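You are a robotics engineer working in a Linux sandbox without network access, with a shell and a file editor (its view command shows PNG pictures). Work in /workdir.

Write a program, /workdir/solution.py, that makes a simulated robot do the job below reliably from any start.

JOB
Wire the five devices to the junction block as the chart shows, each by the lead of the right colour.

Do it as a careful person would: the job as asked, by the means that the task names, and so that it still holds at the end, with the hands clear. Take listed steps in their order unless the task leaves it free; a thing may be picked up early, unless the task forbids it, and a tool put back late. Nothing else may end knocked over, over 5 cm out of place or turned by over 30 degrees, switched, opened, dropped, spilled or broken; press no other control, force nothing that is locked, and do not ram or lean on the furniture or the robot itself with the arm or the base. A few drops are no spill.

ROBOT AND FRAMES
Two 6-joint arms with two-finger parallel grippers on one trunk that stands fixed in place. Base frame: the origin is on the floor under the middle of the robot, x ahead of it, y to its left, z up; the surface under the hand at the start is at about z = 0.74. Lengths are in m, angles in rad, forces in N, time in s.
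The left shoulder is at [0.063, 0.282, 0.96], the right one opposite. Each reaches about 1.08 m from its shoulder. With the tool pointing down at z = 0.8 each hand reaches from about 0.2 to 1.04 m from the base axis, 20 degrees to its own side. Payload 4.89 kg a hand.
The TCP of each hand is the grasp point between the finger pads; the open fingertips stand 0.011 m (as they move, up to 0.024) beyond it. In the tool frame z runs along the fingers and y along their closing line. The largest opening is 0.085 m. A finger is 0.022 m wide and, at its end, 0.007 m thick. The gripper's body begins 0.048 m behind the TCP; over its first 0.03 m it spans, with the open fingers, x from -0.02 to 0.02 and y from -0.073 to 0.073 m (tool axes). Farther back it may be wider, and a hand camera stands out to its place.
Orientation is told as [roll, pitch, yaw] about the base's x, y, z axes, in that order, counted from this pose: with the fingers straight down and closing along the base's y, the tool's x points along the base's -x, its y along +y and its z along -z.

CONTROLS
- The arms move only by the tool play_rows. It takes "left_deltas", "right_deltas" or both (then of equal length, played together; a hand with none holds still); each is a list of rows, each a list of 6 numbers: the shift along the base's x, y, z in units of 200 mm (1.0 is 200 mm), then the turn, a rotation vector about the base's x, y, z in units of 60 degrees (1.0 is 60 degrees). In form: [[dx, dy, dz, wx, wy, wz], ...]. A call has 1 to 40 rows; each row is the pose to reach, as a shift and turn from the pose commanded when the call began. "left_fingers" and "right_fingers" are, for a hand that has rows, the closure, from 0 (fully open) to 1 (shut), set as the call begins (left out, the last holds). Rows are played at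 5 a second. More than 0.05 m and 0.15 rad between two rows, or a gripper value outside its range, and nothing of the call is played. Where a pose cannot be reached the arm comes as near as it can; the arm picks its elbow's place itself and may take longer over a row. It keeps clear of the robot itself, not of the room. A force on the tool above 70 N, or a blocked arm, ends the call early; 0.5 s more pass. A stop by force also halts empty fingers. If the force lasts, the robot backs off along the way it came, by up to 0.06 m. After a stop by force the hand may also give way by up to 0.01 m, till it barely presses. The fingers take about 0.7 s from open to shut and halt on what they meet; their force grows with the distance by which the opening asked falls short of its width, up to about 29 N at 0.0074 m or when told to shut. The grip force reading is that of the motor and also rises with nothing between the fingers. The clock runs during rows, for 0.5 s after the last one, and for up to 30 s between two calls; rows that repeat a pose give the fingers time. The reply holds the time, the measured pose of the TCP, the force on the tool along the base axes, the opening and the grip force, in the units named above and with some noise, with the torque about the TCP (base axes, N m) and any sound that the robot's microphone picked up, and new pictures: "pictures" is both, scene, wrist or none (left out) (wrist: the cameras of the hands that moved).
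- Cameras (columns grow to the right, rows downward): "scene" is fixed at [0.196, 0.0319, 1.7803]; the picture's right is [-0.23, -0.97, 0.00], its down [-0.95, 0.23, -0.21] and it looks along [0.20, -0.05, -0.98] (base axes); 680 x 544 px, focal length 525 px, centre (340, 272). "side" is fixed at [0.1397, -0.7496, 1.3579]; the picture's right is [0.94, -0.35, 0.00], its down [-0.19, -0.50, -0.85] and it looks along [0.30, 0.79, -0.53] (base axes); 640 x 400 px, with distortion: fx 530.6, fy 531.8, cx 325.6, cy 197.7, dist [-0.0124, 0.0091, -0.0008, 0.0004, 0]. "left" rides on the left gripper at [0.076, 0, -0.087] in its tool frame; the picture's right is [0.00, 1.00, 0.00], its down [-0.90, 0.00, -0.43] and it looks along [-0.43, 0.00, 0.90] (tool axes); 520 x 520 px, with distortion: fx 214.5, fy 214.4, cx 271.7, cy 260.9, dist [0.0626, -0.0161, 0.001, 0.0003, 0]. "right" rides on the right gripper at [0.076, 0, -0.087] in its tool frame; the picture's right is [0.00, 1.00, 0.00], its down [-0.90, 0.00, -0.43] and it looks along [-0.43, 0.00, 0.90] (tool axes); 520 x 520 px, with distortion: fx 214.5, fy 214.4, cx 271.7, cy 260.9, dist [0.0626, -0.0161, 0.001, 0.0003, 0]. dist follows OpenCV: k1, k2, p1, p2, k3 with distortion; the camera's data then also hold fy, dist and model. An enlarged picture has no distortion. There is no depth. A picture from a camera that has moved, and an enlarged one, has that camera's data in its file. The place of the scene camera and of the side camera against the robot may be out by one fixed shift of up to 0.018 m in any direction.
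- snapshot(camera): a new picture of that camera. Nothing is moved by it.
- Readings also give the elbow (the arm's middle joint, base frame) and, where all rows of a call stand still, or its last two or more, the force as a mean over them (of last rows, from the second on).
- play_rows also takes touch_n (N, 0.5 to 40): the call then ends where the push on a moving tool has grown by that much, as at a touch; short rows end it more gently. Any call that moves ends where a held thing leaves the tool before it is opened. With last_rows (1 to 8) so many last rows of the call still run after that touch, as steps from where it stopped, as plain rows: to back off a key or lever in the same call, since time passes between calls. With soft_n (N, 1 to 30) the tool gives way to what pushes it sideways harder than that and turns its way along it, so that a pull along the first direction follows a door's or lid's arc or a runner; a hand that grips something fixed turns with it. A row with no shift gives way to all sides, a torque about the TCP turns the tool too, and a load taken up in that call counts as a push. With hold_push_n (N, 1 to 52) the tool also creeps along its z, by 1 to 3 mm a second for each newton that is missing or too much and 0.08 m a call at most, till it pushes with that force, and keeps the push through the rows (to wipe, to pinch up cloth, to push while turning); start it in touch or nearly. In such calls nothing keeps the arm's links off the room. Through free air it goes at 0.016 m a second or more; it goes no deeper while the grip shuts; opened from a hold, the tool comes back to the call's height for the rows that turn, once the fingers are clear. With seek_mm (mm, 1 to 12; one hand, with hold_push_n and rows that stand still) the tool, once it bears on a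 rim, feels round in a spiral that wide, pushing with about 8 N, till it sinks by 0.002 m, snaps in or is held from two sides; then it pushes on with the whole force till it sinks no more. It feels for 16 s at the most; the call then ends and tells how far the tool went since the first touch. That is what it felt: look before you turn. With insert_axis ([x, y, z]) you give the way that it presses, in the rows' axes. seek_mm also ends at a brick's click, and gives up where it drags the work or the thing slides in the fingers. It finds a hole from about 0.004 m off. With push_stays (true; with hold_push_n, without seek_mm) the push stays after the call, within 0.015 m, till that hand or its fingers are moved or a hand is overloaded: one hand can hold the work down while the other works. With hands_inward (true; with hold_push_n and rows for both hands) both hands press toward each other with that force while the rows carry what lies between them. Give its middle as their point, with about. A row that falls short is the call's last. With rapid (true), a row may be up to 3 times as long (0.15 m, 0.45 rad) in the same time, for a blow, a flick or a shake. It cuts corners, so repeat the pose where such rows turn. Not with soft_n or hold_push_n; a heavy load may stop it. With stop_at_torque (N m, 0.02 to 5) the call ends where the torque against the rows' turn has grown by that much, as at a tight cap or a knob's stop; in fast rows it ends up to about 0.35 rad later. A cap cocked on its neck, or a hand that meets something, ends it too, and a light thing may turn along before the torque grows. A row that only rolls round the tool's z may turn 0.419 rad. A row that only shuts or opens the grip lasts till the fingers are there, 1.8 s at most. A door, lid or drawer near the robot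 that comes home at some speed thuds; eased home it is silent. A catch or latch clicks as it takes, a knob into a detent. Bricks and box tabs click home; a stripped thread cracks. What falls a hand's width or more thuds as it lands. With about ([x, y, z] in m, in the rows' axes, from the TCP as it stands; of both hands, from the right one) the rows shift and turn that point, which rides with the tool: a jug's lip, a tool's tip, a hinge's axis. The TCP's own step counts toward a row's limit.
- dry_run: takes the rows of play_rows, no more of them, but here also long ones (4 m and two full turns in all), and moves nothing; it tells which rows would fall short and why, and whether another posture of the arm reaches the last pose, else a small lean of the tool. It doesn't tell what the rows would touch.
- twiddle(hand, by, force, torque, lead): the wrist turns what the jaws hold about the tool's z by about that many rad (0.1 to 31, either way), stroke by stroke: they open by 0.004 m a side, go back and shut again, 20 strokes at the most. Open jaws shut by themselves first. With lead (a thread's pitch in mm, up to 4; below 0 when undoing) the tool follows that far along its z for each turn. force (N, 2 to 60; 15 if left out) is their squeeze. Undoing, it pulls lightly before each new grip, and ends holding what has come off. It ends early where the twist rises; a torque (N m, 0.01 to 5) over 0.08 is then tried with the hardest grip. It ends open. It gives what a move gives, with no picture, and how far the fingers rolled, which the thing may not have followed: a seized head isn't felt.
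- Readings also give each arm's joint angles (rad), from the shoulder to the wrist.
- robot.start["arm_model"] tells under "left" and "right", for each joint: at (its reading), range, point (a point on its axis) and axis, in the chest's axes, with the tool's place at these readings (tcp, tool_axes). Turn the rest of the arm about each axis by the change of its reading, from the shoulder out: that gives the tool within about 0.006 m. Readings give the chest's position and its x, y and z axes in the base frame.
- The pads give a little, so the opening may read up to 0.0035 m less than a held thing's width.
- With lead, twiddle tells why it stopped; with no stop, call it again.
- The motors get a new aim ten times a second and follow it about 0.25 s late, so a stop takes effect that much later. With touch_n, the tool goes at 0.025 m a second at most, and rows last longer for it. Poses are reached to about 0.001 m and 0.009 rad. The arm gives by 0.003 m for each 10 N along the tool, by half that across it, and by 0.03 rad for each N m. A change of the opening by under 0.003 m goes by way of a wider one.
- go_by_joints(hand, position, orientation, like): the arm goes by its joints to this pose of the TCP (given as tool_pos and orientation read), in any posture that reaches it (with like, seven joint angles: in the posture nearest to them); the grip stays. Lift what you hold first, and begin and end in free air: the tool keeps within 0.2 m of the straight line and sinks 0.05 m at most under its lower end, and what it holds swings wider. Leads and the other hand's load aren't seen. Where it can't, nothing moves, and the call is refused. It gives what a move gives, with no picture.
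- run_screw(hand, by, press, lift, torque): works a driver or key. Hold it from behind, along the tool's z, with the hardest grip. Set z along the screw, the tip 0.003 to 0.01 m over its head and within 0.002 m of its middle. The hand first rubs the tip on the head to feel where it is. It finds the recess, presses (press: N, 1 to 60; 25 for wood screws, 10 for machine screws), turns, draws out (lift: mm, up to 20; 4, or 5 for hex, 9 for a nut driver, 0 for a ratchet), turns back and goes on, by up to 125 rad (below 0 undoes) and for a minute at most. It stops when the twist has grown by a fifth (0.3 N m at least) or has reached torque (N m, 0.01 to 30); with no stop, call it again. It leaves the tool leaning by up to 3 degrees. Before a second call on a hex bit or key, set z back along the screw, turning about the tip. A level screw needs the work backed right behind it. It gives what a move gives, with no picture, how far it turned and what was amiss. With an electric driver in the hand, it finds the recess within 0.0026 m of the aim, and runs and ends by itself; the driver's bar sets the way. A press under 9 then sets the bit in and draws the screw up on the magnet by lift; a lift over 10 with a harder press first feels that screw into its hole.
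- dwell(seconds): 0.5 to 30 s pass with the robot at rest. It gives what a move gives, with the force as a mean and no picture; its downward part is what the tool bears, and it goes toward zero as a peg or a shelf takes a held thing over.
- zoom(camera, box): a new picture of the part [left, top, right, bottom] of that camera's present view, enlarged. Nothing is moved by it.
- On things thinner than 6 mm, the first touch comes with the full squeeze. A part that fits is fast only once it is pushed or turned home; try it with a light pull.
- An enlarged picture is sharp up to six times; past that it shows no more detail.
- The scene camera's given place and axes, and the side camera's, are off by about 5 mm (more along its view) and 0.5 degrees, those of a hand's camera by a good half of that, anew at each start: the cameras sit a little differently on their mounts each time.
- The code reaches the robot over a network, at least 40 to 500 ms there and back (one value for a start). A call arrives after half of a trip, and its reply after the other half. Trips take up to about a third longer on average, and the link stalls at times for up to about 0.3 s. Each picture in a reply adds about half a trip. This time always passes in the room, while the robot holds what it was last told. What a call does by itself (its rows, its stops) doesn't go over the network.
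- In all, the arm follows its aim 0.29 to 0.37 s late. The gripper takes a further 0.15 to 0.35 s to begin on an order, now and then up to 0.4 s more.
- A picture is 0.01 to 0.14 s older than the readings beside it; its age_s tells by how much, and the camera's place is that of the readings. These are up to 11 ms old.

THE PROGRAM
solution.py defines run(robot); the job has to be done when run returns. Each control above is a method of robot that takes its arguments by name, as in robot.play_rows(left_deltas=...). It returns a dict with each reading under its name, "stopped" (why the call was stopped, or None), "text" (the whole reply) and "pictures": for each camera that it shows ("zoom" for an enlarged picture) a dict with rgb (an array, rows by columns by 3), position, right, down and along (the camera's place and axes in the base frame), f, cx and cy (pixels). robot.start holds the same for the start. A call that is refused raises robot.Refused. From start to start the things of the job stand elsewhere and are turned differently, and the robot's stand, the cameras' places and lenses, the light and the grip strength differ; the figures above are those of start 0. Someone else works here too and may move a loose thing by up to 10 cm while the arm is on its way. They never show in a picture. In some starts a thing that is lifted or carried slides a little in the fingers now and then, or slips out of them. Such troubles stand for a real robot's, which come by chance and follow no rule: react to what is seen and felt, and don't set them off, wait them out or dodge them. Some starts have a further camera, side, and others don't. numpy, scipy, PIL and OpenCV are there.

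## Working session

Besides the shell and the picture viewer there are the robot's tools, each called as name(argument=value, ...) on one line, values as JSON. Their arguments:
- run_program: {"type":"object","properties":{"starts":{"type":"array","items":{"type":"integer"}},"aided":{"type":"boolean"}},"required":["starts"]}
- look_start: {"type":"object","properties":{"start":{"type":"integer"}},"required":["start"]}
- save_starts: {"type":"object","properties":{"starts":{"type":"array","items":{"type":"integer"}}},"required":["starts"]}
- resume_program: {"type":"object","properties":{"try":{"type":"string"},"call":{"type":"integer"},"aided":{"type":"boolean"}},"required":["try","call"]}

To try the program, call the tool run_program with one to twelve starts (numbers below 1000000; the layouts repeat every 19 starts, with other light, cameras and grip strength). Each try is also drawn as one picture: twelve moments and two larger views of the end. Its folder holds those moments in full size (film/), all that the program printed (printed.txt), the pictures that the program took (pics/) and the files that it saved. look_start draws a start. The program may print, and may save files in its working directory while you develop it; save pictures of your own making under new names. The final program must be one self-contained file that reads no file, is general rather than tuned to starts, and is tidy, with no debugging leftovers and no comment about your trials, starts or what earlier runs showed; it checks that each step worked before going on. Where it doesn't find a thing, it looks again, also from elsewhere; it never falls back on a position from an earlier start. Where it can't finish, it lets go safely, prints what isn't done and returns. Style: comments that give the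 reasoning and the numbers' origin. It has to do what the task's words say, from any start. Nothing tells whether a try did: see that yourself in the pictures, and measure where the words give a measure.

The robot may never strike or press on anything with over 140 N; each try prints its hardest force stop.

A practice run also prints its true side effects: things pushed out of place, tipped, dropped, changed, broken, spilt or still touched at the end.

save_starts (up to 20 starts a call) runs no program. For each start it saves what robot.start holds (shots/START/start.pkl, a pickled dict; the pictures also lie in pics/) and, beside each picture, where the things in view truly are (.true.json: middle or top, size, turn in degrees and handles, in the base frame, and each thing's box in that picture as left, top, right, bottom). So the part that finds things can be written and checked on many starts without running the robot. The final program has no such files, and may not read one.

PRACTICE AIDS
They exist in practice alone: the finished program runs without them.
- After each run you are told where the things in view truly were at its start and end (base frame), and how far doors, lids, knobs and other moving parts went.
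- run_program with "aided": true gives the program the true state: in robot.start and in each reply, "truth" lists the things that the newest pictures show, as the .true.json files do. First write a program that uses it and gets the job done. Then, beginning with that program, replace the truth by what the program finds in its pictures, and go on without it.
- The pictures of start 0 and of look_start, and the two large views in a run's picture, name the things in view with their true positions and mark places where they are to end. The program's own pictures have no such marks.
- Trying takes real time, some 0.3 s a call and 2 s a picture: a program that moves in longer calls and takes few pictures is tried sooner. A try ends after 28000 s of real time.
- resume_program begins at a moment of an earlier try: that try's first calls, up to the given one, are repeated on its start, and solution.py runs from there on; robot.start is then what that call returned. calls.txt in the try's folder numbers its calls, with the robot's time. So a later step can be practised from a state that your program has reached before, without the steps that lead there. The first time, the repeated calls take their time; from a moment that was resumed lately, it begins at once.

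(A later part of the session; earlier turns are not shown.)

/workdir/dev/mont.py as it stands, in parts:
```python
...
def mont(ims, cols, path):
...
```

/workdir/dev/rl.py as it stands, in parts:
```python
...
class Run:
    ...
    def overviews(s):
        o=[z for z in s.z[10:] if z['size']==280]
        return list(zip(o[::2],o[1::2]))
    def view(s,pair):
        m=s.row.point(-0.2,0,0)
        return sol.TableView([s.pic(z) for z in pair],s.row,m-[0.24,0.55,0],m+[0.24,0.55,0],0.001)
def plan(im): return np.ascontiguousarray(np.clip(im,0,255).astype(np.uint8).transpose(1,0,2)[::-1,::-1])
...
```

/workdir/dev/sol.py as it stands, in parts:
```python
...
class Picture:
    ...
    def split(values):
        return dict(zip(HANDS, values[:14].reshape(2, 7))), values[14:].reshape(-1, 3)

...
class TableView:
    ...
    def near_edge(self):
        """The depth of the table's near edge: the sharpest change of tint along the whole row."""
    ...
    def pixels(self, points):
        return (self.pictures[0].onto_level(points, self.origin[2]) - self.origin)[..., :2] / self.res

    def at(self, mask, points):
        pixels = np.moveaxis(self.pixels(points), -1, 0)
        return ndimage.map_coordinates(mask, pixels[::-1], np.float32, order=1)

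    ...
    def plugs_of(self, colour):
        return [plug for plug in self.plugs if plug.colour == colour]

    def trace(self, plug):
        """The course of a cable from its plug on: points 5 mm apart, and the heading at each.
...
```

```bash
cd /workdir/dev; cat src/30_table.py src/40_arm.py
```

```text
# ------------------------------------------------------------------ the leads on the table

# Each lead's tint against the table: log of red/green and of blue/green, less the table's own.
# Taking the table off removes the light's strength and the camera's colour cast.
TINTS = {"yellow": (0.04, -1.2), "blue": (-0.55, 0.7), "red": (0.9, 0.04),
         "green": (-0.84, -0.29), "white": (-0.13, 0.15)}


def ramp(values, low, high):
    return np.clip((values - low) / (high - low), 0, 1)


def tint(logs):
    return logs[..., [0, 2]] - logs[..., 1:2]


def colour_shares(logs):
    """For each lead, how far (0 to 1) each pixel has its colour; logs are taken against the table."""
    shares = {}
    for colour, own in TINTS.items():
        size = np.hypot(*own)
        along = tint(logs) @ unit(own)
        aside = np.abs(tint(logs) @ unit([own[1], -own[0]]))
        if colour == "white":       # 0.8 lighter than the table, but with hardly a tint
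            share = (ramp(logs[..., 1], 0.2, 0.5) * ramp(along, 0.02, 0.1)
                     * ramp(np.hypot(along - size, aside), 0.3, 0.2))
        else:
            share = ramp(along / size, 0.3, 0.55) * ramp(aside / np.maximum(along, 0.1), 0.7, 0.4)
        shares[colour] = share.astype(np.float32)
    return shares


def disc(radius):
    size = 2 * int(round(radius)) + 1
    return cv2.getStructuringElement(cv2.MORPH_ELLIPSE, (size, size))


def patch(along, aside, radius):
    """Points (along, aside, up) on the upper side of a cylinder."""
    return np.array([(s, t, np.sqrt(max(radius ** 2 - t * t, 0))) for s in along for t in aside])


class Plug:
    """A level plug: the middle of its barrel, and the heading of its pin."""

    def __init__(self, colour, centre, yaw, score=0.0):
        self.colour, self.centre, self.yaw, self.score = colour, centre, wrap(yaw), score
        self.axis = heading(yaw)
        self.side = np.cross(UP, self.axis)

    def points(self, local):
        return self.centre + np.asarray(local) @ np.array([self.axis, self.side, UP])

    def local(self, points):
        return (np.asarray(points) - self.centre) @ np.array([self.axis, self.side, UP]).T


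class TableView:
    """A plan of a part of the table, from pictures taken at one place, and the plugs on it."""

    # What a plug looks like: (mask, points, weight). The boot and the cable tell rear from front.
    LOOK = (("own", patch(np.linspace(-0.009, 0.009, 7), np.linspace(-0.0055, 0.0055, 5), BARREL_R), 1.0),
            ("own", patch(np.linspace(-0.008, 0.008, 5), (-0.0095, 0.0095), 0), -0.3),
            ("own", patch((0.0135, 0.016), (-0.005, -0.003, 0.003, 0.005), BARREL_R), -0.2),
            ("dark", patch((-0.019, -0.017, -0.015), (-0.0015, 0, 0.0015), 0.0035), 0.4),
            ("own", patch((-0.029, -0.026, -0.0235), (0,), 0), 0.2))

    def __init__(self, pictures, row, low, high, res):
        self.pictures, self.row, self.res = pictures, row, res
        self.origin = np.array([low[0], low[1], row.table + 0.004])
        width, height = ((np.asarray(high) - low)[:2] / res).astype(int)
        points = grid(self.origin, (1, 0, 0), (0, 1, 0), width, height, res)
        self.rgb = np.zeros((height, width, 3), np.float32)
        self.seen = np.zeros((height, width), bool)
        for picture in pictures:
            held = picture.holds(points, 1)
            self.rgb[held] = picture.sample(points)[held]
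            self.seen |= held
        self.depth = row.local(points)[..., 0]
        self.seen &= (self.depth < 0) & (self.depth > row.edge)
        logs = np.log(self.rgb + 8) - np.log(self.bare_table() + 8)
        logs[~self.seen] = 0
        self.shares = colour_shares(logs)
        self.dark = (ramp(-logs.max(-1), 0.2, 0.55) * ramp(tint(logs) @ unit(TINTS["white"]), -0.05, 0.05)
                     ).astype(np.float32)
        for k, colour in row.filled.items():            # only the loose plugs are sought
            for mask in (self.shares[colour], self.dark):
                self.paint(mask, Plug(colour, row.seat(k), row.yaw), 0.002, 0.0)
        self.plugs = [plug for colour in TINTS for plug in self.find_plugs(colour)]

    def bare_table(self):
        """The table without the leads: a median over 5 cm, which follows the arms' shadows."""
        filled = self.rgb.astype(np.uint8)
        filled[~self.seen] = np.median(filled[self.seen], 0) if self.seen.any() else 0
        small = cv2.resize(filled, None, fx=self.res / 0.002, fy=self.res / 0.002,
                           interpolation=cv2.INTER_AREA)
        return cv2.resize(cv2.medianBlur(small, 25), filled.shape[1::-1]).astype(np.float32)

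    def near_edge(self):
        """The depth of the table's near edge: the sharpest change of tint along the whole row."""
        depths = np.arange(-0.44, -0.15, 0.003)
        strips = [self.seen & (np.abs(self.depth - depth) < 0.0015) for depth in depths]
        depths, tints = zip(*[(depth, np.median(tint(np.log(self.rgb[strip] + 8)), 0))
                              for depth, strip in zip(depths, strips) if strip.sum() > 300])
        change = np.linalg.norm(np.subtract(tints[2:], tints[:-2]), axis=1)
        return depths[change.argmax() + 2] if change.max() > 0.1 else depths[0]

    def pixels(self, points):
        return (self.pictures[0].onto_level(points, self.origin[2]) - self.origin)[..., :2] / self.res

    def at(self, mask, points):
        pixels = np.moveaxis(self.pixels(points), -1, 0)
        return ndimage.map_coordinates(mask, pixels[::-1], np.float32, order=1)

    def paint(self, mask, plug, swell, value):
        """Set a mask to this value where the plug, thicker by swell, appears."""
        rings = ((BOOT_END, 0.003), (-BARREL_END, BARREL_R), (COLLAR_END, BARREL_R), (PIN_END, 0.0025))
        outline = [(s, (r + swell) * np.cos(turn), (r + swell) * np.sin(turn))
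                   for s, r in rings for turn in np.arange(12) * np.pi / 6]
        corners = np.round(self.pixels(plug.points(outline))).astype(np.int32)
        cv2.fillConvexPoly(mask, cv2.convexHull(corners), value)

    def likeness(self, colour, centres, yaws):
        """How well a plug fits at each of these places; 1.6 at the most."""
        cos, sin = np.cos(yaws)[:, None], np.sin(yaws)[:, None]
        total = 0
        for mask, local, weight in self.LOOK:
            s, t, up = local.T
            points = centres[:, None] + np.stack([s * cos - t * sin, s * sin + t * cos, up + 0 * cos], -1)
            total += weight * self.at(self.dark if mask == "dark" else self.shares[colour], points).mean(1)
        return total

    def find_plugs(self, colour):
        """The plugs of this colour that lie on the table, two at the most."""
        kernel = disc(0.0055 / self.res).astype(np.float32)
        thick = cv2.filter2D(self.shares[colour], -1, kernel / kernel.sum())
        fits = []
        for v, u in peaks(cv2.GaussianBlur(thick, (0, 0), 0.001 / self.res), int(0.007 / self.res), 0.55)[:12]:
            spot = self.origin + self.res * np.array([u, v, 0])
            spot = self.pictures[0].onto_level(spot, self.row.table + 0.011) - 0.004 * UP
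            best = np.array([0.0, 0.0, 0.0])
            for reach, step, turn, turn_step in ((0.008, 0.002, np.pi, 0.17), (0.002, 0.0005, 0.2, 0.04)):
                shifts, turns = np.arange(-reach, 1.01 * reach, step), np.arange(-turn, turn, turn_step)
                tries = best + np.stack(np.meshgrid(shifts, shifts, turns), -1).reshape(-1, 3)
                scores = self.likeness(colour, spot + tries * [1, 1, 0], tries[:, 2])
                best = tries[scores > scores.max() - 0.01]
                best = best[np.abs(wrap(best[:, 2] - best[0, 2])) < 0.5].mean(0)
            fits.append(Plug(colour, spot + best * [1, 1, 0], best[2], scores.max()))
        plugs = []
        for plug in sorted(fits, key=lambda fit: -fit.score):
            if plug.score > 0.95 and all(np.linalg.norm(plug.centre - other.centre) > 0.012 for other in plugs):
                plugs.append(plug)
        return plugs[:2 - len(self.row.holding(colour))]

    def plugs_of(self, colour):
        return [plug for plug in self.plugs if plug.colour == colour]

    def trace(self, plug):
        """The course of a cable from its plug on: points 5 mm apart, and the heading at each.

        Many courses are followed at once, and bends cost, so the best runs straight over crossings.
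        """
        mask = cv2.GaussianBlur(self.shares[plug.colour], (0, 0), 0.001 / self.res)
        turns = np.linspace(-0.36, 0.36, 9)
        x, y, _ = plug.points([BOOT_END, 0, 0])
        courses, scores = np.array([[[x, y, self.row.table + CABLE_R, plug.yaw + np.pi]]]), np.zeros(1)
        best, best_score = courses[0], 0.0
        for _ in range(int(CABLE_LENGTH / 0.005)):
            ends = np.repeat(courses[:, -1], len(turns), 0)
            bends = np.tile(turns, len(courses))
            ends[:, 3] += bends
            ends[:, :2] += 0.005 * np.c_[np.cos(ends[:, 3]), np.sin(ends[:, 3])]
            scores = np.repeat(scores, len(turns)) + self.at(mask, ends[:, :3]) - 0.3 - 2 * bends ** 2
            order = np.argsort(-scores)
            distinct = np.unique(np.round(ends[order] / [0.002, 0.002, 1, 0.15]), axis=0, return_index=True)[1]
            kept = order[np.sort(distinct)[:200]]
            courses = np.concatenate([courses[kept // len(turns)], ends[kept, None]], 1)
            scores = scores[kept]
            if scores[0] > best_score:
                best, best_score = courses[0], scores[0]
            elif scores[0] < best_score - 3:            # nothing for 5 cm
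                break
        return best[:, :3], best[:, 3]

    def on_cable(self, colour, point, yaw):
        """The nearest point of a cable that runs about this way, and its heading; or None."""
        mask = cv2.GaussianBlur(self.shares[colour], (0, 0), 0.0015 / self.res)
        side, along = np.cross(UP, heading(yaw)), np.linspace(-0.012, 0.012, 9)[:, None]
        fits = [(self.at(mask, point + off * side + along * heading(yaw + turn)).mean() - 8 * abs(off), off, turn)
                for off in np.arange(-0.045, 0.045, 0.001) for turn in np.arange(-0.5, 0.51, 0.1)]
        score, off, turn = max(fits)
        return (point + off * side, yaw + turn) if score > 0.35 else None

    def others(self, colour):
        return np.max([share for own, share in self.shares.items() if own != colour], 0)

    def clutter(self, colour, plug=None, course=()):
        """A mask of the cables (1) and plugs (2), without this plug and this stretch of its cable."""
        own = self.shares[colour].copy()
        for other in self.plugs_of(colour):
            self.paint(own, other, 0.0 if other is not plug else 0.001, 2.0 * (other is not plug))
        if len(course):
            cv2.polylines(own, [np.round(self.pixels(course)).astype(np.int32)], False, 0.0, int(0.008 / self.res))
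        mask = np.maximum(own, self.others(colour))
        for other in self.plugs:
            if other.colour != colour:
                self.paint(mask, other, 0.0, 2.0)
        return mask

    def covered(self, colour, points):
        """For points on top of a lead, whether another one lies across it there."""
        return (self.at(self.others(colour), points) > 0.6) & (self.at(self.shares[colour], points) < 0.4)

    def spots(self, clutter):
        """Places to lay a plug, well away from the row and the edge, and a cost for each."""
        depth, along = np.meshgrid(np.arange(self.row.edge + 0.09, -0.1, 0.015), np.arange(-0.4, 0.41, 0.015))
        spots = self.row.point(depth.reshape(-1, 1), along.reshape(-1, 1), CABLE_R)
        crowd = cv2.GaussianBlur(np.where(self.seen, clutter, 0.1), (0, 0), 0.016 / self.res)
        return spots, 2.5 * self.at(crowd, spots) + 0.5 * np.abs(depth.ravel() + 0.17)


# ------------------------------------------------------------------ the arms

CAMERA = np.array([0.076, 0.0, -0.087])         # in the tool's axes, as the task gives them
CAMERA_AXES = np.array([[0.0, 1.0, 0.0], [-0.903, 0.0, -0.43], [-0.43, 0.0, 0.903]]).T
OPEN = 0.085


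class Pose:
    """Where a hand is. With a positive lean it stands back from its fingertips, like a pen."""

    def __init__(self, position, yaw=0.0, lean=0.0, roll=0.0):
        self.position = np.array(position, float)
        self.yaw, self.lean, self.roll = yaw, lean, roll
        self.values = np.append(self.position, (yaw, lean, roll))
        self.turn = Rotation.from_euler("xyz", [roll, -lean, yaw])
        self.axes = self.turn.as_matrix() * [-1, 1, -1]

    def shifted(self, by):
        return Pose(self.position + by, self.yaw, self.lean, self.roll)

    def raised_to(self, z):
        return self.shifted(max(z - self.position[2], 0) * UP)

    def points(self, local):
        return self.position + np.asarray(local) @ self.axes.T

    def local(self, points):
        return (np.asarray(points) - self.position) @ self.axes


def placed(local, point, yaw, lean):
    """The pose that brings a point given in the tool's axes to this place."""
    return Pose(point - Pose(np.zeros(3), yaw, lean).points(local), yaw, lean)


def viewpoint(target, distance, tilt, yaw, lean):
    """The pose from which the camera sees target at this distance and tilt from the vertical."""
    return placed(CAMERA, target - distance * (np.sin(tilt) * heading(yaw) - np.cos(tilt) * UP), yaw, lean)


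def steps(way, step, turn):
    """Poses along a way from its first pose on, no farther apart than step and turn."""
    poses = []
    for start, end in zip(way, way[1:]):
        change = end.values - start.values
        count = max(np.linalg.norm(change[:3]) / step, np.linalg.norm(change[3:]) / turn, 1)
        poses += [Pose(values[:3], *values[3:])
                  for values in np.linspace(start.values, end.values, int(np.ceil(count)) + 1)[1:]]
    return poses


def hand_outline(opening):
    """Points on the outside of a hand, in the tool's axes; its sizes are measured in pictures."""
    half = opening / 2
    # z, and there the half sizes in x and y: pads, fingers, knuckles, body, wrist
    sections = np.array([(0.024, 0.011, half + 0.007), (0.017, 0.011, half + 0.014),
                         (-0.005, 0.011, half + 0.014), (-0.02, 0.014, half + 0.033),
                         (-0.07, 0.02, max(0.068, half + 0.033)), (-0.105, 0.0375, 0.043),
                         (-0.2, 0.045, 0.045), (-0.26, 0.06, 0.06)])[::-1]
    z = np.union1d(sections[:, 0], np.arange(-0.26, 0.024, 0.015))
    x, y = (np.interp(z, sections[:, 0], sections[:, k]) for k in (1, 2))
    body = [np.c_[a * x, b * y, z] for a in (-1, 1) for b in (-1, -0.5, 0, 0.5, 1)]
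    corners = np.array([(a, b, c) for a in (-1, 1) for b in (-1, 1) for c in (-1, 1)])
    camera = [0.081, 0, -0.1] + 0.017 * corners
    front_box = [-0.042, 0, -0.104] + corners * [0.013, 0.018, 0.019]
    return np.vstack(body + [camera, front_box])


def cramped(points, yaw, lean):
    """How far a hand that is down at these points would bring its wrist too near to a shoulder.

    The wrist is 0.26 m up the tool's axis; the wedge that it can't enter is mapped by dry runs.
    """
    wrists = np.asarray(points) - 0.26 * np.sin(lean) * heading(yaw)
    return np.maximum(np.minimum(np.abs(wrists[..., 1]) + 0.02, 0.335) - wrists[..., 0], 0)


class Arm:
    """One arm with its hand and camera."""

    def __init__(self, robot, hand, sounds):
        self.robot, self.hand, self.sounds = robot, hand, sounds
        self.side = 1 if hand == "left" else -1
        self.lens = robot.start["pictures"][hand]
        self.mount = np.zeros(7)
        self.pose, self.aim = Pose(np.zeros(3)), np.zeros(3)
        self.read(robot.start)

    def call(self, control, **arguments):
        reply = getattr(self.robot, control)(**arguments)
        self.sounds.update(sound for sound in ("snap", "pop") if sound in str(reply.get("heard")))
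        return reply

    def read(self, reply):
        roll, pitch, yaw = reply[f"{self.hand}_orientation"]
        yaw = self.pose.yaw + wrap(yaw - self.pose.yaw)     # the wrist can turn beyond a half turn
        self.pose = Pose(reply[f"{self.hand}_tool_pos"], yaw, -pitch, roll)
        self.force = np.array(reply[f"{self.hand}_wrist_force"])
        self.width = reply[f"{self.hand}_grip_width"]
        # Rows count from the aim of the last call. The hand misses that by 0.6 mm at random and
        # gives way under load, so the aim is reckoned up, and drawn to the readings in free air.
        miss = self.pose.position - self.aim
        if reply["stopped"] or np.linalg.norm(miss) > 0.01:
            self.aim = self.pose.position
        elif np.linalg.norm(self.force) < 2:
            self.aim = self.aim + 0.25 * miss

    def rows(self, poses):
        rows = [np.append((pose.position - self.aim) / 0.2,
                          (pose.turn * self.pose.turn.inv()).as_rotvec() / (np.pi / 3)).tolist()
                for pose in poses]
        return {f"{self.hand}_deltas": rows}

    def reaches(self, way):
        poses = steps([self.pose] + way, 0.3, 0.8)
        return "fall short" not in self.call("dry_run", **self.rows(poses))["text"]

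    def move(self, way, opening=None, step=0.04, rest=1, **options):
        """Go through these poses and stay at the last for rest rows; False if the hand didn't get there."""
        if opening is not None:
            options[f"{self.hand}_fingers"] = 1 - opening / OPEN
        poses = steps([self.pose.shifted(self.aim - self.pose.position)] + way, step, 0.13) + way[-1:] * rest
        for first in range(0, len(poses), 38):
            part = poses[first:first + 38]
            reply = self.call("play_rows", **self.rows(part), **options)
            self.aim = part[-1].position
            self.read(reply)
            if (reply["stopped"] or np.linalg.norm(self.pose.position - part[-1].position) > 0.012
                    or (self.pose.turn * part[-1].turn.inv()).magnitude() > 0.05):
                note("      short", self.pose.values, part[-1].values) if not reply["stopped"] else 0
                return False
        return True

    def stay(self, rows, **options):
        self.read(self.call("play_rows", **{f"{self.hand}_deltas": [[0.0] * 6] * rows}, **options))

    def grip(self, opening):
        """Set the fingers without moving the hand; six rows give them time to get there."""
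        self.stay(6, **{f"{self.hand}_fingers": 1 - opening / OPEN})

    def holds(self, widths):
        return widths[0] < self.width < widths[1]

    def relax(self):
        """Stop pushing. The arm gives by 0.3 mm for each newton, so its aim lies that far ahead."""
        if np.linalg.norm(self.force) > 3:
            self.aim = self.pose.position - 0.0003 * self.force
            self.move([self.pose])

    def zoom(self, left, top, size):
        left, top = np.clip(np.round([left, top]), 0, len(self.lens["rgb"]) - size).astype(int).tolist()
        reply = self.call("zoom", camera=self.hand, box=[left, top, left + size, top + size])
        return Picture(reply["pictures"]["zoom"], self.mount)

    def look(self, target, size):
        """An enlarged picture of size by size pixels of the camera's view, round a point."""
        x, y, z = (self.pose.local(target) - CAMERA) @ CAMERA_AXES
        off = self.lens["f"] * np.array([x, y]) / z - size / 2
        return self.zoom(self.lens["cx"] + off[0], self.lens["cy"] + off[1], size)
```

```bash
cd /workdir/dev; cat e1.py; echo ------; cat e2.py; echo -----; cat mkexp.py; cat build.sh; cat nn.sh; echo; cat ov.py ovu.py first.py t_lay.py t_dis.py; sed -n 1,400p src/20_row.py | grep -n "class Row" -A70
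```

```text
import os
note(os.getcwd())
row.edge=-0.347
def tru(tag):
    e=_LOG[-1][3]
    ps=[(t['centre'],t['tilt']) for t in e['truth'] if t['name']=='yellow plug']
    note(tag,arm.pose.position,ps,[t['corners'] for t in e['truth'] if t['name']=='yellow lead'])
k=4
anchor = row.point(BOOT_END - COLLAR_END, row.local(row.sockets[k])[1], CABLE_R)
def poses(aside,depth,side=1,lateral=True,run=0.12):
    spot=row.point(depth,row.local(anchor)[1]+side*aside,CABLE_R)
    half = (spot - anchor) / 2
    bend = anchor + half + side * np.cross(UP, unit(half)) * np.sqrt(max(CABLE_LENGTH ** 2 / 4 - half @ half, 0))
    u=unit(spot-bend);v=side*row.left if lateral else u
    note('spot',spot,'bend',bend)
    return [placed(HELD, point + 0.07 * row.inward + height * UP, row.yaw, LEAN) for point, height in ((spot+run*v, 0.58),(spot+run*v, 0.535), (spot-0.04*u, 0.485), (spot-0.1*u, 0.44),(bend, 0.25))]+[job.before(k)]
def lay(tag,way):
    arm.move([way[0]],step=0.01,rest=8);tru(tag+' top')
    arm.move(way[1:3],step=0.012,rest=0);tru(tag+' drag')
    arm.move(way[3:4],step=0.012,rest=0);tru(tag+' flat')
    arm.move(way[4:],step=0.015,rest=2);tru(tag+' laid')
    arm.stay(10);tru(tag+' later')
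    arm.move([Pose(row.point(-0.13,row.local(arm.pose.position)[1]+0.1,0.58),row.yaw,LEAN)],step=0.015)
lay('lat',poses(0.283,-0.167))
lay('u',poses(0.283,-0.167,lateral=False))
lay('narrow',poses(0.18,-0.12))
lay('far',poses(0.29,-0.23))
lay('lat',poses(0.283,-0.167))
------
import os
note(os.getcwd())
row.edge=-0.347
def tru(tag):
    e=_LOG[-1][3]
    ps=[(t['centre'],t['tilt']) for t in e['truth'] if t['name']=='yellow plug']
    note(tag,arm.pose.position,ps,[t['corners'] for t in e['truth'] if t['name']=='yellow lead'])
k=4
anchor = row.point(BOOT_END - COLLAR_END, row.local(row.sockets[k])[1], CABLE_R)
def poses(aside,depth,side=1,lateral=True,run=0.12):
    spot=row.point(depth,row.local(anchor)[1]+side*aside,CABLE_R)
    half = (spot - anchor) / 2
    bend = anchor + half + side * np.cross(UP, unit(half)) * np.sqrt(max(CABLE_LENGTH ** 2 / 4 - half @ half, 0))
    u=unit(spot-bend);v=side*row.left if lateral else u
    note('spot',spot,'bend',bend)
    return [placed(HELD, point + 0.07 * row.inward + height * UP, row.yaw, LEAN) for point, height in ((spot+run*v, 0.58),(spot+run*v, 0.535), (spot-0.04*u, 0.485), (spot-0.1*u, 0.44),(bend, 0.25))]+[job.before(k)]
def lay(tag,way):
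    arm.move([way[0]],step=0.01,rest=8);tru(tag+' top')
    arm.move(way[1:3],step=0.012,rest=0);tru(tag+' drag')
    arm.move(way[3:4],step=0.012,rest=0);tru(tag+' flat')
    for p in steps(way[3:],0.045,0.13):
        arm.move([p],step=0.015,rest=0);tru(tag)
        robot.snapshot(camera='scene');robot.snapshot(camera='side')
    arm.stay(10);tru(tag+' later')
    arm.move([Pose(row.point(-0.13,row.local(arm.pose.position)[1]+0.1,0.58),row.yaw,LEAN)],step=0.015)
lay('lat',poses(0.283,-0.167))
lay('lat',poses(0.283,-0.167))
-----
"""mkexp.py RUN HAND FILLED_DICT body.py : solution.py that resumes with the run's row and mounts"""
import sys,pickle,glob,subprocess,json
run,hand,filled,body=sys.argv[1:5]
d=pickle.load(open(f'../runs/{run}/log.pkl','rb'))
lens={h:{k:v for k,v in json.load(open(f'../runs/{run}/pics/000_{h}.json')).items() if k in('f','cx','cy')} for h in('left','right')}
subprocess.run(['./build.sh'])
s=open('sol.py').read()+f'''

def run(robot):
    robot.start=dict(robot.start);robot.start["pictures"]={{h:dict(v,rgb=np.zeros((520,520,3))) for h,v in {lens}.items()}}
    job=Job(robot);job.row=row=Row(np.array({d['sockets'].tolist()}),3);row.filled={filled}
    for a in job.arms: a.mount=np.array({ {h:m.tolist() for h,m in d['mounts'].items()} }[a.hand])
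    job.arm=arm=job.arms[HANDS.index("{hand}")]
    job.wiring={{c:sorted((dv,row.ports[p-1])) for dv,c,p in zip(row.devices,("yellow","blue","red","green","white"),(2,5,7,3,6))}}
'''+''.join('    '+l for l in open(body))+open('debug.py').read()
open('../solution.py','w').write(s)
#!/bin/bash
# build.sh [debug|final]: joins the parts into solution.py
cd /workdir/dev; cat src/*.py > sol.py
grep -v 'note(' sol.py > final.py
if [ "$1" = debug ]; then cat sol.py debug.py > ../solution.py; elif [ "$1" = final ]; then cp final.py ../solution.py; fi
#!/bin/bash
# nn.sh RUN [from] [to]: brief notes
grep -vE "heard.*snap|changed by|seated|outermost|dry " ../runs/$1/notes.txt | awk -v a=${2:-0} -v b=${3:-99999} '$1>=a && $1<=b' | sed -E 's/ +/ /g; s/ 0\.74[0-9]*\]/]/; s/([0-9]\.[0-9]{4})[0-9]+/\1/g' | cut -c1-170

"""ov.py RUN:call ... : overviews at (or just before) those calls; RUN:lo-hi all between"""
from rl import *
ims=[]
for a in sys.argv[1:]:
    r,c=a.split(':');R=Run(r);ov=R.overviews()
    sel=[]
    for q in c.split(','):
        if '-' in q:
            lo,hi=map(int,q.split('-'));sel+=[p for p in ov if lo-2<=p[0]['n']<=hi]
        else: sel.append([p for p in ov if p[0]['n']<=int(q)][-1])
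    for pair in sel:
        m=R.row.point(-0.2,0,0)
        pts=sol.grid(m+[0.23,0.47,0.004],(0,-1,0),(-1,0,0),625,280,0.0015)
        im=np.zeros((280,625,3),np.uint8)
        for z in pair:
            p=R.pic(z);h=p.holds(pts,1);im[h]=np.clip(p.sample(pts)[h]*1.3,0,255)
        cv2.putText(im,f"{r[-2:]} n={pair[1]['n']}",(4,270),0,0.55,(0,255,0),1);ims.append(im)
mont(ims,3,'../v/a.png')
"""ovu.py RUN:lo-hi : plans of the overview pictures of a run without log (picture numbers); cx of the row given"""
from geo import *
import sol,sys
ims=[]
for a in sys.argv[1:]:
    r,c=a.split(':');lo,hi,*st=map(int,c.split('-'))
    fs=sorted(glob.glob(f'../runs/{r}/pics/*zoom.json'),key=lambda f:int(f.split('/')[-1].split('_')[0]))
    J=[(int(f.split('/')[-1].split('_')[0]),f,json.load(open(f))) for f in fs]
    pairs=[(a,b) for a,b in zip(J,J[1:]) if a[2]['position']==b[2]['position'] or np.allclose(a[2]['position'],b[2]['position'],atol=5e-4) if abs(a[2]['f']-b[2]['f'])<9 and abs(a[2]['position'][2]-1.16)<0.03 and abs(a[2]['position'][1])<0.15 and lo<=a[0]<=hi]
    for pair in pairs[::st[0] if st else 1]:
        m=np.array([pair[0][2]['position'][0]+0.055,pair[0][2]['position'][1],0.74])
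        pts=sol.grid(m+[0.23,0.47,0.004],(0,-1,0),(-1,0,0),625,280,0.0015)
        im=np.zeros((280,625,3),np.uint8)
        for z in pair:
            p=sol.Picture(load(z[1].replace('.json','.png')));h=p.holds(pts,1);im[h]=np.clip(p.sample(pts)[h]*1.3,0,255)
        cv2.putText(im,f"{r[-2:]} p={pair[1][0]}",(4,270),0,0.55,(0,255,0),1);ims.append(im)
print(len(ims))
mont(ims[:18],3,'../v/a.png')
"""first overviews of runs"""
from geo import *
import sol,sys
ims=[]
for d in sorted(sum([glob.glob(f'../runs/{a}') for a in sys.argv[1:]],[])):
    fs=sorted(glob.glob(d+'/pics/*zoom.json'),key=lambda f:int(f.split('/')[-1].split('_')[0]))
    J=[(int(f.split('/')[-1].split('_')[0]),f,json.load(open(f))) for f in fs[:30]]
    pairs=[(a,b) for a,b in zip(J,J[1:]) if np.allclose(a[2]['position'],b[2]['position'],atol=5e-4) and abs(a[2]['f']-b[2]['f'])<9 and abs(a[2]['position'][2]-1.16)<0.03]
    pair=pairs[0]
    m=np.array([pair[0][2]['position'][0]+0.055,pair[0][2]['position'][1],0.74])
    pts=sol.grid(m+[0.23,0.53,0.004],(0,-1,0),(-1,0,0),640,280,0.0016)
    im=np.zeros((280,640,3),np.uint8)
    for z in pair:
        p=sol.Picture(load(z[1].replace('.json','.png')));h=p.holds(pts,1);im[h]=np.clip(p.sample(pts)[h]*1.3,0,255)
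    cv2.putText(im,f"{d[-3:]}",(4,270),0,0.55,(0,255,0),1);ims.append(im)
mont(ims,3,'../v/a.png')
"""second plug through each laying"""
import pickle,sys,glob,numpy as np
np.set_printoptions(precision=3,suppress=True,linewidth=220)
for d in sorted(sum([glob.glob(f'../runs/{a}') for a in sys.argv[1:]],[])):
    L=[e for e in pickle.load(open(d+'/log.pkl','rb'))['log'] if e[1]=='play_rows']
    cnt=0
    for i,(n,name,kw,e) in enumerate(L):
        h='left' if 'left_deltas' in kw else 'right'
        if e[h+'_tool_pos'][2]>1.28 and i+4<len(L) and L[i+1][3][h+'_tool_pos'][2]<1.2 and e[h+'_grip_width']<0.02:
            P=[t for t in e['truth'] if t['name'].endswith('plug')]
            top=max(P,key=lambda t:t['centre'][2]);c=top['name']
            out=[]
            for j in range(i,i+6):
                if j>=len(L):break
                ps=[t for t in L[j][3]['truth'] if t['name']==c]
                tool=np.array(L[j][3][h+'_tool_pos'])
                if len(ps)<2: out.append(None);continue
                o=max(ps,key=lambda t:np.linalg.norm(t['centre']-tool));out.append(o)
            hang=np.array(out[0]['centre'])-top['centre'] if out[0] else None
            spot=np.array(top['centre'])[:2]-[0.07,0]
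            anchor=np.array(L[min(i+4,len(L)-1)][3][h+'_tool_pos'])[:2]
            s=np.sign(spot[1]-anchor[1])
            print(d[-2:],n,c[:-5].ljust(6),'spot',spot-anchor,'hang',hang,out[0] and out[0]['tilt'],'|',*[(np.round((np.array(o['centre'])-[*spot,0.747])*[100,100*s,100]).astype(int) if o else None) for o in (out[1],out[2],out[-1])])
            cnt+=1
            if cnt>9:break
"""how the lift and the laying move other loose leads"""
import pickle,sys,glob,numpy as np
np.set_printoptions(precision=3,suppress=True,linewidth=220)
C=("yellow","blue","red","green","white")
def st(e,c):
    ps=[t['centre'] for t in e['truth'] if t['name']==c+' plug']
    ld=[t for t in e['truth'] if t['name']==c+' lead']
    if len(ps)<2 or not ld: return None
    return np.array(ps),np.array(ld[0]['corners']),np.array(ld[0]['centre'])
for d in sorted(sum([glob.glob(f'../runs/{a}') for a in sys.argv[1:]],[])):
    D=pickle.load(open(d+'/log.pkl','rb'))
    edge=[float(l.split()[-1]) for l in open(d+'/notes.txt') if ' edge ' in l][0]+D['sockets'][3:11,0].mean()
    L=[e for e in D['log'] if e[1]=='play_rows'];cnt=0
    for i,(n,name,kw,e) in enumerate(L):
        h='left' if 'left_deltas' in kw else 'right'
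        if e[h+'_tool_pos'][2]>1.28 and i+4<len(L) and L[i+1][3][h+'_tool_pos'][2]<1.2 and e[h+'_grip_width']<0.02:
            j=i
            while L[j][3][h+'_tool_pos'][2]>0.81: j-=1
            c=max([t for t in e['truth'] if t['name'].endswith('plug')],key=lambda t:t['centre'][2])['name'][:-5]
            out=[]
            for o in C:
                S=[st(L[q][3],o) for q in (j,i,i+3)]
                if o==c or any(s is None for s in S) or S[0][0][:,2].max()>0.775: continue
                mv=[max(np.linalg.norm(a[2]-b[2]),min(np.linalg.norm(a[0]-b[0],axis=1).max(),np.linalg.norm(a[0]-b[0][::-1],axis=1).max())) for a,b in zip(S,S[1:])]
                m=[min(s[0][:,0].min(),s[1][:,0].min())-edge for s in S]
                if max(mv)>0.015: out.append(f"{o}: lift {mv[0]*100:.0f} lay {mv[1]*100:.0f} margin {m[0]*100:.0f}>{m[1]*100:.0f}>{m[2]*100:.0f}")
            if out: print(d[-2:],n,c.ljust(6),' | '.join(out))
            cnt+=1
            if cnt>8: break
137:class Row:
138-    """The sockets from left to right, and the room that the block and the devices take."""
139-
140-    def __init__(self, sockets, first_port):
141-        self.sockets = sockets
142-        self.ports = list(range(first_port, first_port + PORTS))
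143-        self.devices = [k for k in range(len(sockets)) if k not in self.ports]
144-        self.centre = sockets[self.ports].mean(0)
145-        self.left = unit((sockets[0] - sockets[-1]) * [1, 1, 0])
146-        self.inward = np.cross(self.left, UP)
147-        self.yaw = np.arctan2(self.inward[1], self.inward[0])
148-        self.table = self.centre[2] - SOCKET_HEIGHT
149-        self.edge = -np.inf                             # the depth of the table's near edge, once seen
150-        self.filled = {}                                # socket's number: colour of its plug
151-
152-    def local(self, points):
153-        """Depth behind the sockets' face, distance to the left of the block's middle, height."""
154-        axes = np.array([self.inward, self.left, UP]).T
155-        return (np.asarray(points) - self.centre + SOCKET_HEIGHT * UP) @ axes
156-
157-    def point(self, depth, left, height):
158-        return self.centre + depth * self.inward + left * self.left + (height - SOCKET_HEIGHT) * UP
159-
160-    def holding(self, colour):
161-        return [k for k, own in self.filled.items() if own == colour]
162-
163-    def seat(self, k):
164-        """Where the middle of a plug's barrel is when it is home in socket k."""
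165-        return self.sockets[k] - COLLAR_END * self.inward
166-
167-    def clearance(self, points):
168-        """The least distance of the points from the row, the chart and the plugs that are in.
169-
170-        Sizes are from pictures; every device counts as wide and as tall as the beacon.
171-        """
172-        along = self.local(self.sockets)[:, 1]
173-        boxes = [((0, -0.137, 0), (0.08, 0.137, 0.073)),
174-                 ((0.08, -0.6, 0), (0.5, 0.6, 0.165)), ((0.14, -0.6, 0), (0.5, 0.6, 0.27))]
175-        boxes += [((0, along[k] - 0.034, 0), (0.08, along[k] + 0.034, 0.165)) for k in self.devices]
176-        boxes += [((-0.055, along[k] - 0.007, 0.03), (0, along[k] + 0.007, 0.047)) for k in self.filled]
177-        low, high = np.array(boxes, float).transpose(1, 0, 2)
178-        points = self.local(points).reshape(-1, 1, 3)
179-        points = points[points[:, 0, 0] > -0.1]
180-        outside = np.maximum(np.maximum(low - points, points - high), 0)
181-        return np.linalg.norm(outside, axis=2).min(initial=0.045)
182-
```

```bash
cd /workdir/dev; ls ../runs | tr '\n' ' '; python3 first.py '020_*'; cp ../v/a.png ../v/b.png; python3 first.py '021_*'; cat rl.py geo.py debug.py; python3 t_dis.py '020_*'
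```

```text
002_start0 003_start0 004_start3 005_start0 006_start0 007_start0 008_start19 008_start20 008_start21 008_start22 008_start23 008_start24 008_start25 008_start26 008_start27 008_start28 009_start0 010_start0 010_start1 010_start6 011_start6 012_start6 013_start0 013_start1 013_start2 013_start3 013_start6 013_start8 014_start1 014_start6 015_start42 015_start43 015_start45 015_start47 015_start48 015_start49 015_start50 015_start51 015_start52 015_start53 015_start54 015_start55 016_start47 017_start57 017_start58 017_start59 017_start60 017_start61 017_start63 017_start65 017_start68 017_start69 017_start70 017_start72 017_start75 018_start58 018_start59 019_start57 019_start59 019_start61 019_start68 020_start76 020_start77 020_start78 020_start79 020_start80 020_start81 020_start82 020_start83 020_start84 020_start85 020_start86 020_start87 021_start88 021_start89 021_start90 021_start91 021_start92 021_start93 021_start94 021_start95 021_start96 021_start97 021_start98 021_start99 022_start88 022_start95 023_start88 024_start88 025_start88 """run log access"""
from geo import *
import sol,sys
sol.note=print
np.set_printoptions(precision=4,suppress=True,linewidth=200)
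class Run:
    def __init__(s,name):
        s.dir=glob.glob(f'../runs/{name}')[0]
        d=pickle.load(open(s.dir+'/log.pkl','rb'));s.log=d['log'];s.mounts=d['mounts'];s.sockets=d['sockets']
        s.row=sol.Row(s.sockets,3) if s.sockets is not None else None
        fs=sorted(glob.glob(s.dir+'/pics/*zoom.png'),key=lambda f:int(f.split('/')[-1].split('_')[0]))
        z=[e for e in s.log if e[1]=='zoom']
        s.z=[dict(n=i+1,file=f,kw=e[2],r=e[3],size=e[2]['box'][2]-e[2]['box'][0]) for f,(i,e) in zip(fs,[(i,e) for i,e in enumerate(s.log) if e[1]=='zoom'])]
    def pic(s,z): return sol.Picture(load(z['file']),s.mounts.get(z['kw']['camera'],np.zeros(7)))
    def overviews(s):
        o=[z for z in s.z[10:] if z['size']==280]
        return list(zip(o[::2],o[1::2]))
    def view(s,pair):
        m=s.row.point(-0.2,0,0)
        return sol.TableView([s.pic(z) for z in pair],s.row,m-[0.24,0.55,0],m+[0.24,0.55,0],0.001)
def plan(im): return np.ascontiguousarray(np.clip(im,0,255).astype(np.uint8).transpose(1,0,2)[::-1,::-1])
if __name__=='__main__':
    R=Run(sys.argv[1]);ims=[]
    ov=R.overviews();sel=[int(a) for a in sys.argv[2:]] or range(min(len(ov),15))
    for i in sel:
        pair=ov[i]
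        m=R.row.point(-0.2,0,0)
        pts=sol.grid(m+[0.23,0.5,0.004],(0,-1,0),(-1,0,0),625,290,0.0016)
        im=np.zeros((290,625,3),np.uint8)
        for z in pair:
            p=R.pic(z);h=p.holds(pts,1);im[h]=np.clip(p.sample(pts)[h]*1.3,0,255)
        cv2.putText(im,f"{i} n={pair[0]['n']}",(4,280),0,0.55,(0,255,0),1);ims.append(im)
    mont(ims,3,'../v/a.png')
import json, numpy as np, cv2, glob, pickle
from PIL import Image
from mont import mont
def load(f):
    p=json.load(open(f.replace('.png','.json')))
    p={k:(np.array(v) if isinstance(v,list) else v) for k,v in p.items()}
    p['rgb']=np.array(Image.open(f).convert('RGB')); return p
def proj(p,X):
    X=np.asarray(X,float); d=X-p['position']
    x=d@p['right']/(d@p['along']); y=d@p['down']/(d@p['along'])
    if 'dist' in p and p['dist'] is not None:
        k1,k2,p1,p2,k3=p['dist']; r2=x*x+y*y; s=1+k1*r2+k2*r2**2+k3*r2**3
        x,y=x*s+2*p1*x*y+p2*(r2+2*x*x), y*s+p1*(r2+2*y*y)+2*p2*x*y
    return np.stack([p['f']*x+p['cx'],p.get('fy',p['f'])*y+p['cy']],-1)
def rect(p,O,U,V,w,h,res):
    u,v=np.meshgrid(np.arange(w)*res,np.arange(h)*res)
    X=np.array(O)+u[...,None]*np.array(U)+v[...,None]*np.array(V)
    q=proj(p,X).astype(np.float32)
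    return cv2.remap(p['rgb'],q[...,0],q[...,1],cv2.INTER_CUBIC)
def ray(p,uv):
    K=np.array([[p['f'],0,p['cx']],[0,p.get('fy',p['f']),p['cy']],[0,0,1]])
    n=cv2.undistortPoints(np.array(uv,float).reshape(-1,1,2),K,p.get('dist'))[0,0]
    d=n[0]*p['right']+n[1]*p['down']+p['along']; return d/np.linalg.norm(d)
def tri(obs):
    A=np.zeros((3,3));b=np.zeros(3)
    for p,uv in obs:
        d=ray(p,uv);M=np.eye(3)-np.outer(d,d);A+=M;b+=M@p['position']
    return np.linalg.solve(A,b)


# ---- development aids
import pickle
np.set_printoptions(precision=4, suppress=True, linewidth=200)
_LOG = []
_NOTES = []


def note(*a):
    _NOTES.append(f"{len(_LOG):4d} " + " ".join(str(x) for x in a))


class _Spy:
    def __init__(self, robot):
        self.robot, self.start, self.n = robot, robot.start, 0
        self.Refused, self.clock = robot.Refused, 0

    def __getattr__(self, name):
        def call(**kw):
            r = getattr(self.robot, name)(**kw)
            self.n += 1
            self.clock = r.get("clock", self.clock)
            if r.get("heard"):
                note("      heard", self.n, r["heard"])
            if r.get("stopped"):
                note("      stopped", self.n, str(r["stopped"])[:90])
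            if name == "dry_run" and "fall short" in r["text"]:
                note("      dry", r["text"][:200].replace("\n", " "))
            e = {k: v for k, v in r.items() if k not in ("pictures", "text", "arm_model")}
            e["pictures"] = {k: {a: b for a, b in p.items() if a != "rgb"} for k, p in (r.get("pictures") or {}).items()}
            _LOG.append((self.n, name, kw, e))
            return r
        return call


_run, _job_init = run, Job.__init__
_JOBS = []


def _init(self, robot):
    _job_init(self, robot)
    _JOBS.append(self)


Job.__init__ = _init


def run(robot):
    try:
        _run(_Spy(robot))
    finally:
        job = _JOBS[-1]
        open("notes.txt", "w").write("\n".join(_NOTES) + "\n")
        pickle.dump(dict(log=_LOG, sockets=job.row and job.row.sockets, mounts={a.hand: a.mount for a in job.arms}), open("log.pkl", "wb"))


_wire = Job.wire


def wire(self):
    if PROBE:
        for k in (0, 6, 11, 12):
            seat = self.row.seat(k)
            self.go(viewpoint(seat, 0.26, 0.6, self.row.yaw, 0.25))
            note("empty", k, seated_plug(self.arm.look(seat, 87), seat, self.row.yaw))
    _wire(self)
    self.overview()


Job.wire = wire
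PROBE = False
77 76 yellow green: lift 2 lay 0 margin 13>13>13 | white: lift 2 lay 0 margin 10>9>9
77 130 white  blue: lift 5 lay 0 margin 9>7>7
78 38 red    green: lift 0 lay 3 margin 3>3>3
79 41 yellow white: lift 3 lay 0 margin 21>21>21
79 181 green  blue: lift 0 lay 3 margin 9>9>12 | red: lift 7 lay 0 margin 7>8>8
81 54 white  blue: lift 12 lay 0 margin 11>9>9 | green: lift 3 lay 0 margin 12>12>12
81 95 green  blue: lift 2 lay 0 margin 13>13>13
83 83 white  blue: lift 2 lay 0 margin 16>15>15
83 125 blue   red: lift 2 lay 0 margin 4>4>4
84 95 yellow green: lift 17 lay 1 margin 12>12>13
85 126 white  blue: lift 2 lay 0 margin 13>14>14
85 167 green  blue: lift 0 lay 2 margin 14>14>14
86 39 white  blue: lift 47 lay 0 margin 7>-6>-6 | red: lift 4 lay 0 margin 4>4>4 | green: lift 10 lay 0 margin 11>10>10
86 61 blue   green: lift 2 lay 0 margin 10>11>11
87 42 yellow green: lift 0 lay 3 margin 4>4>4
87 181 green  blue: lift 0 lay 3 margin 7>7>6Traceback (most recent call last):
  File "/workdir/dev/first.py", line 9, in <module>
    pair=pairs[0]
         ~~~~~^^^
IndexError: list index out of range
```

View /workdir/v/a.png

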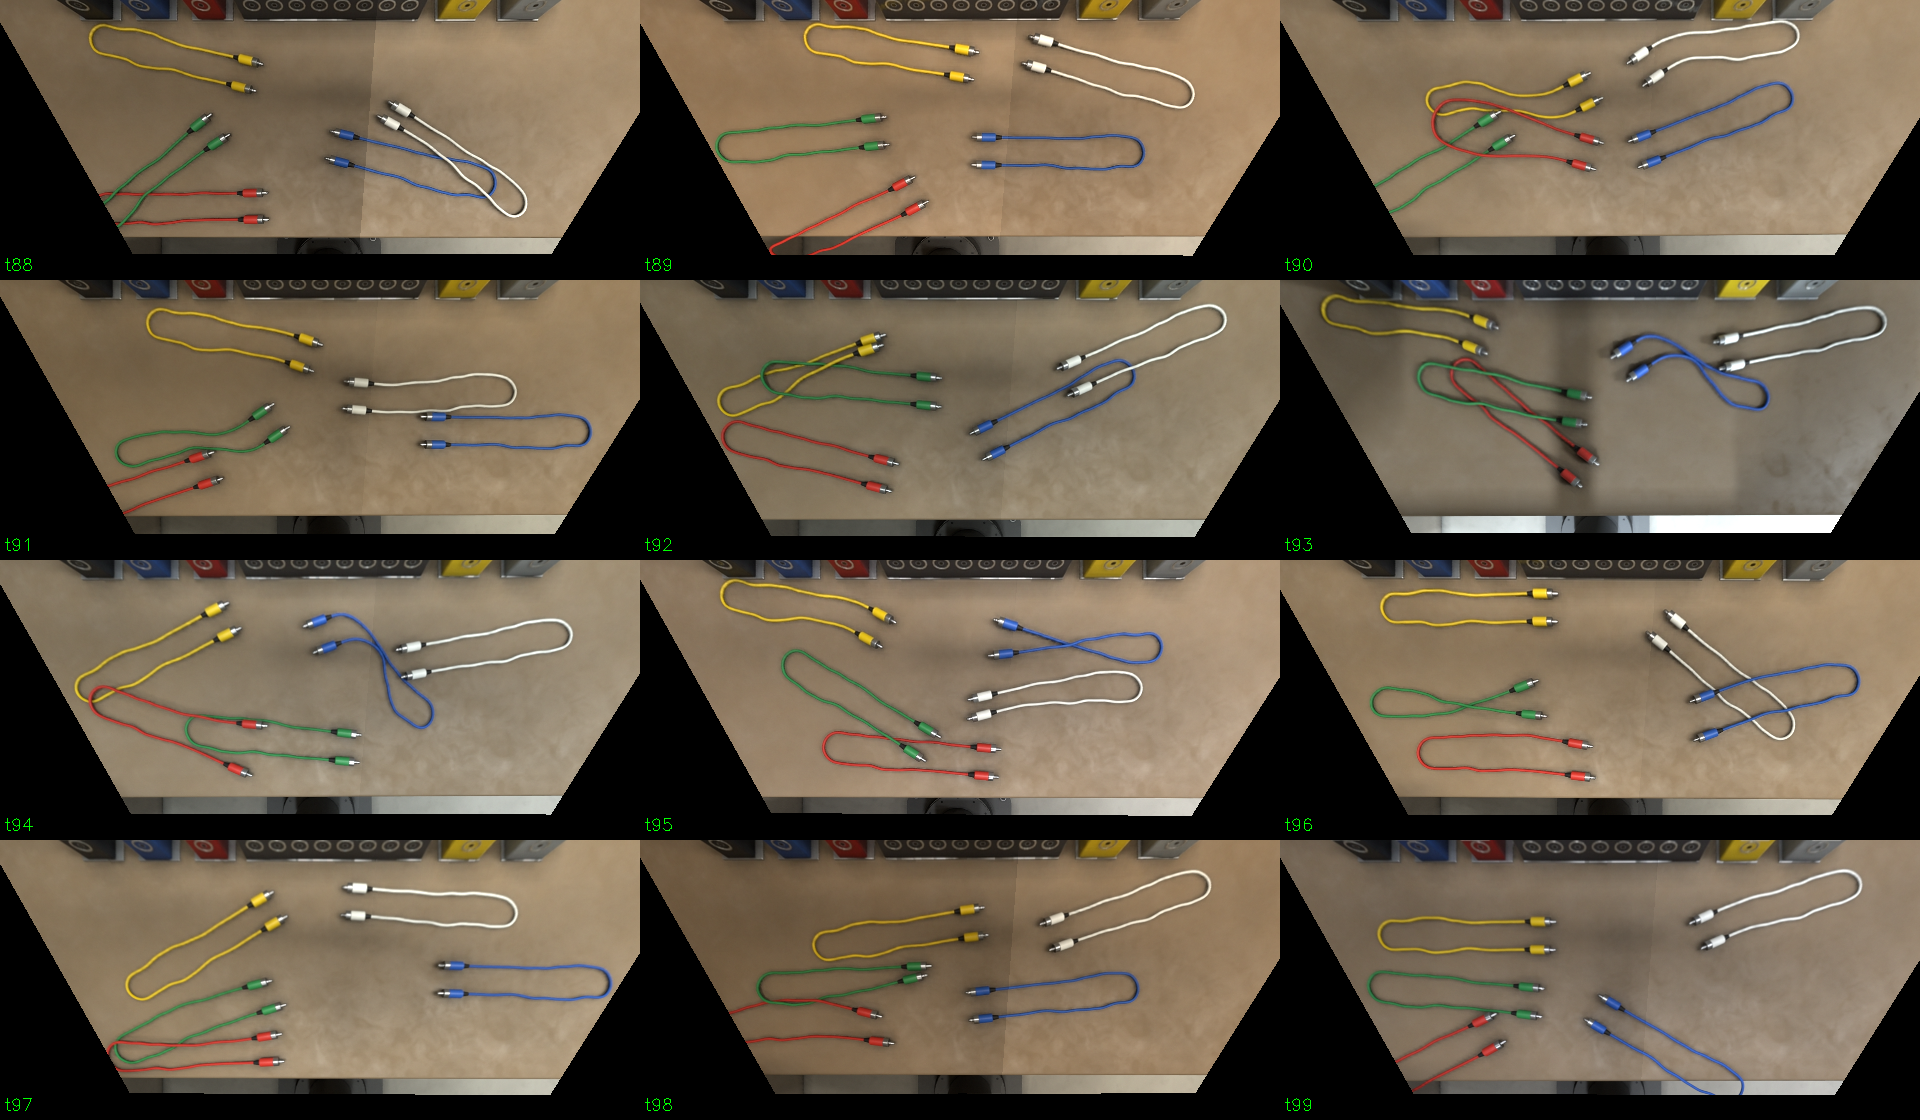

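```bash
cd /workdir/dev; ./build.sh; cat > t_top.py <<'EOF'
"""who lies on whom, first overviews"""
from rl import *
import pickle
runs=sys.argv[1:]
ims=[]
BGR=dict(yellow=(255,255,0),blue=(0,128,255),red=(255,0,0),green=(0,255,0),white=(255,255,255))
for r in runs:
    R=Run(r);pair=R.overviews()[0];v=R.view(pair);R.row.edge=v.near_edge();v=R.view(pair)
    im=np.clip(v.rgb*1.3,0,255).astype(np.uint8).copy();txt=[]
    for c in sol.TINTS:
        for p in v.plugs_of(c):
            pts,_=v.trace(p);n=len(pts)
            pts=np.vstack([p.centre+[0,0,0.007],pts[:52]])
            dense=np.concatenate(np.linspace(pts[:-1],pts[1:],5,endpoint=False).transpose(1,0,2))
            own=v.at(v.shares[c],dense)
            for o in sol.TINTS:
                if o==c: continue
                cov=(v.at(v.shares[o],dense)>0.6)&(own<0.4)
                if cov.any():
                    txt.append(f"{c}<{o}:{cov.sum()}@{np.argmax(cov)}")
                    for q in v.pixels(dense[cov]): cv2.circle(im,tuple(np.round(q).astype(int)),9,BGR[o],1)
            if n<90: txt.append(f"[{c} {n}]")
    print(r,int(r.split('start')[1])%19,*txt)
    im=cv2.resize(plan(im)[20:,30:-30],None,fx=0.9,fy=0.9,interpolation=cv2.INTER_AREA);cv2.putText(im,f"{r} L{int(r.split('start')[1])%19}",(4,400),0,0.6,(0,255,0),1);ims.append(im)
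mont(ims,2,'../v/a.png')
EOF
python3 t_top.py 020_start76 020_start77 020_start78 020_start79 020_start80 020_start81 020_start82 020_start83; cp ../v/a.png ../v/b.png; python3 t_top.py 020_start84 020_start85 020_start86 020_start87 022_start88 017_start70 015_start52 017_start72 015_start54 015_start55
```

```text
Traceback (most recent call last):
  File "/workdir/dev/t_top.py", line 8, in <module>
    R=Run(r);pair=R.overviews()[0];v=R.view(pair);R.row.edge=v.near_edge();v=R.view(pair)
                  ~~~~~~~~~~~~~^^^
IndexError: list index out of range
Traceback (most recent call last):
  File "/workdir/dev/t_top.py", line 8, in <module>
    R=Run(r);pair=R.overviews()[0];v=R.view(pair);R.row.edge=v.near_edge();v=R.view(pair)
                  ~~~~~~~~~~~~~^^^
IndexError: list index out of range
```

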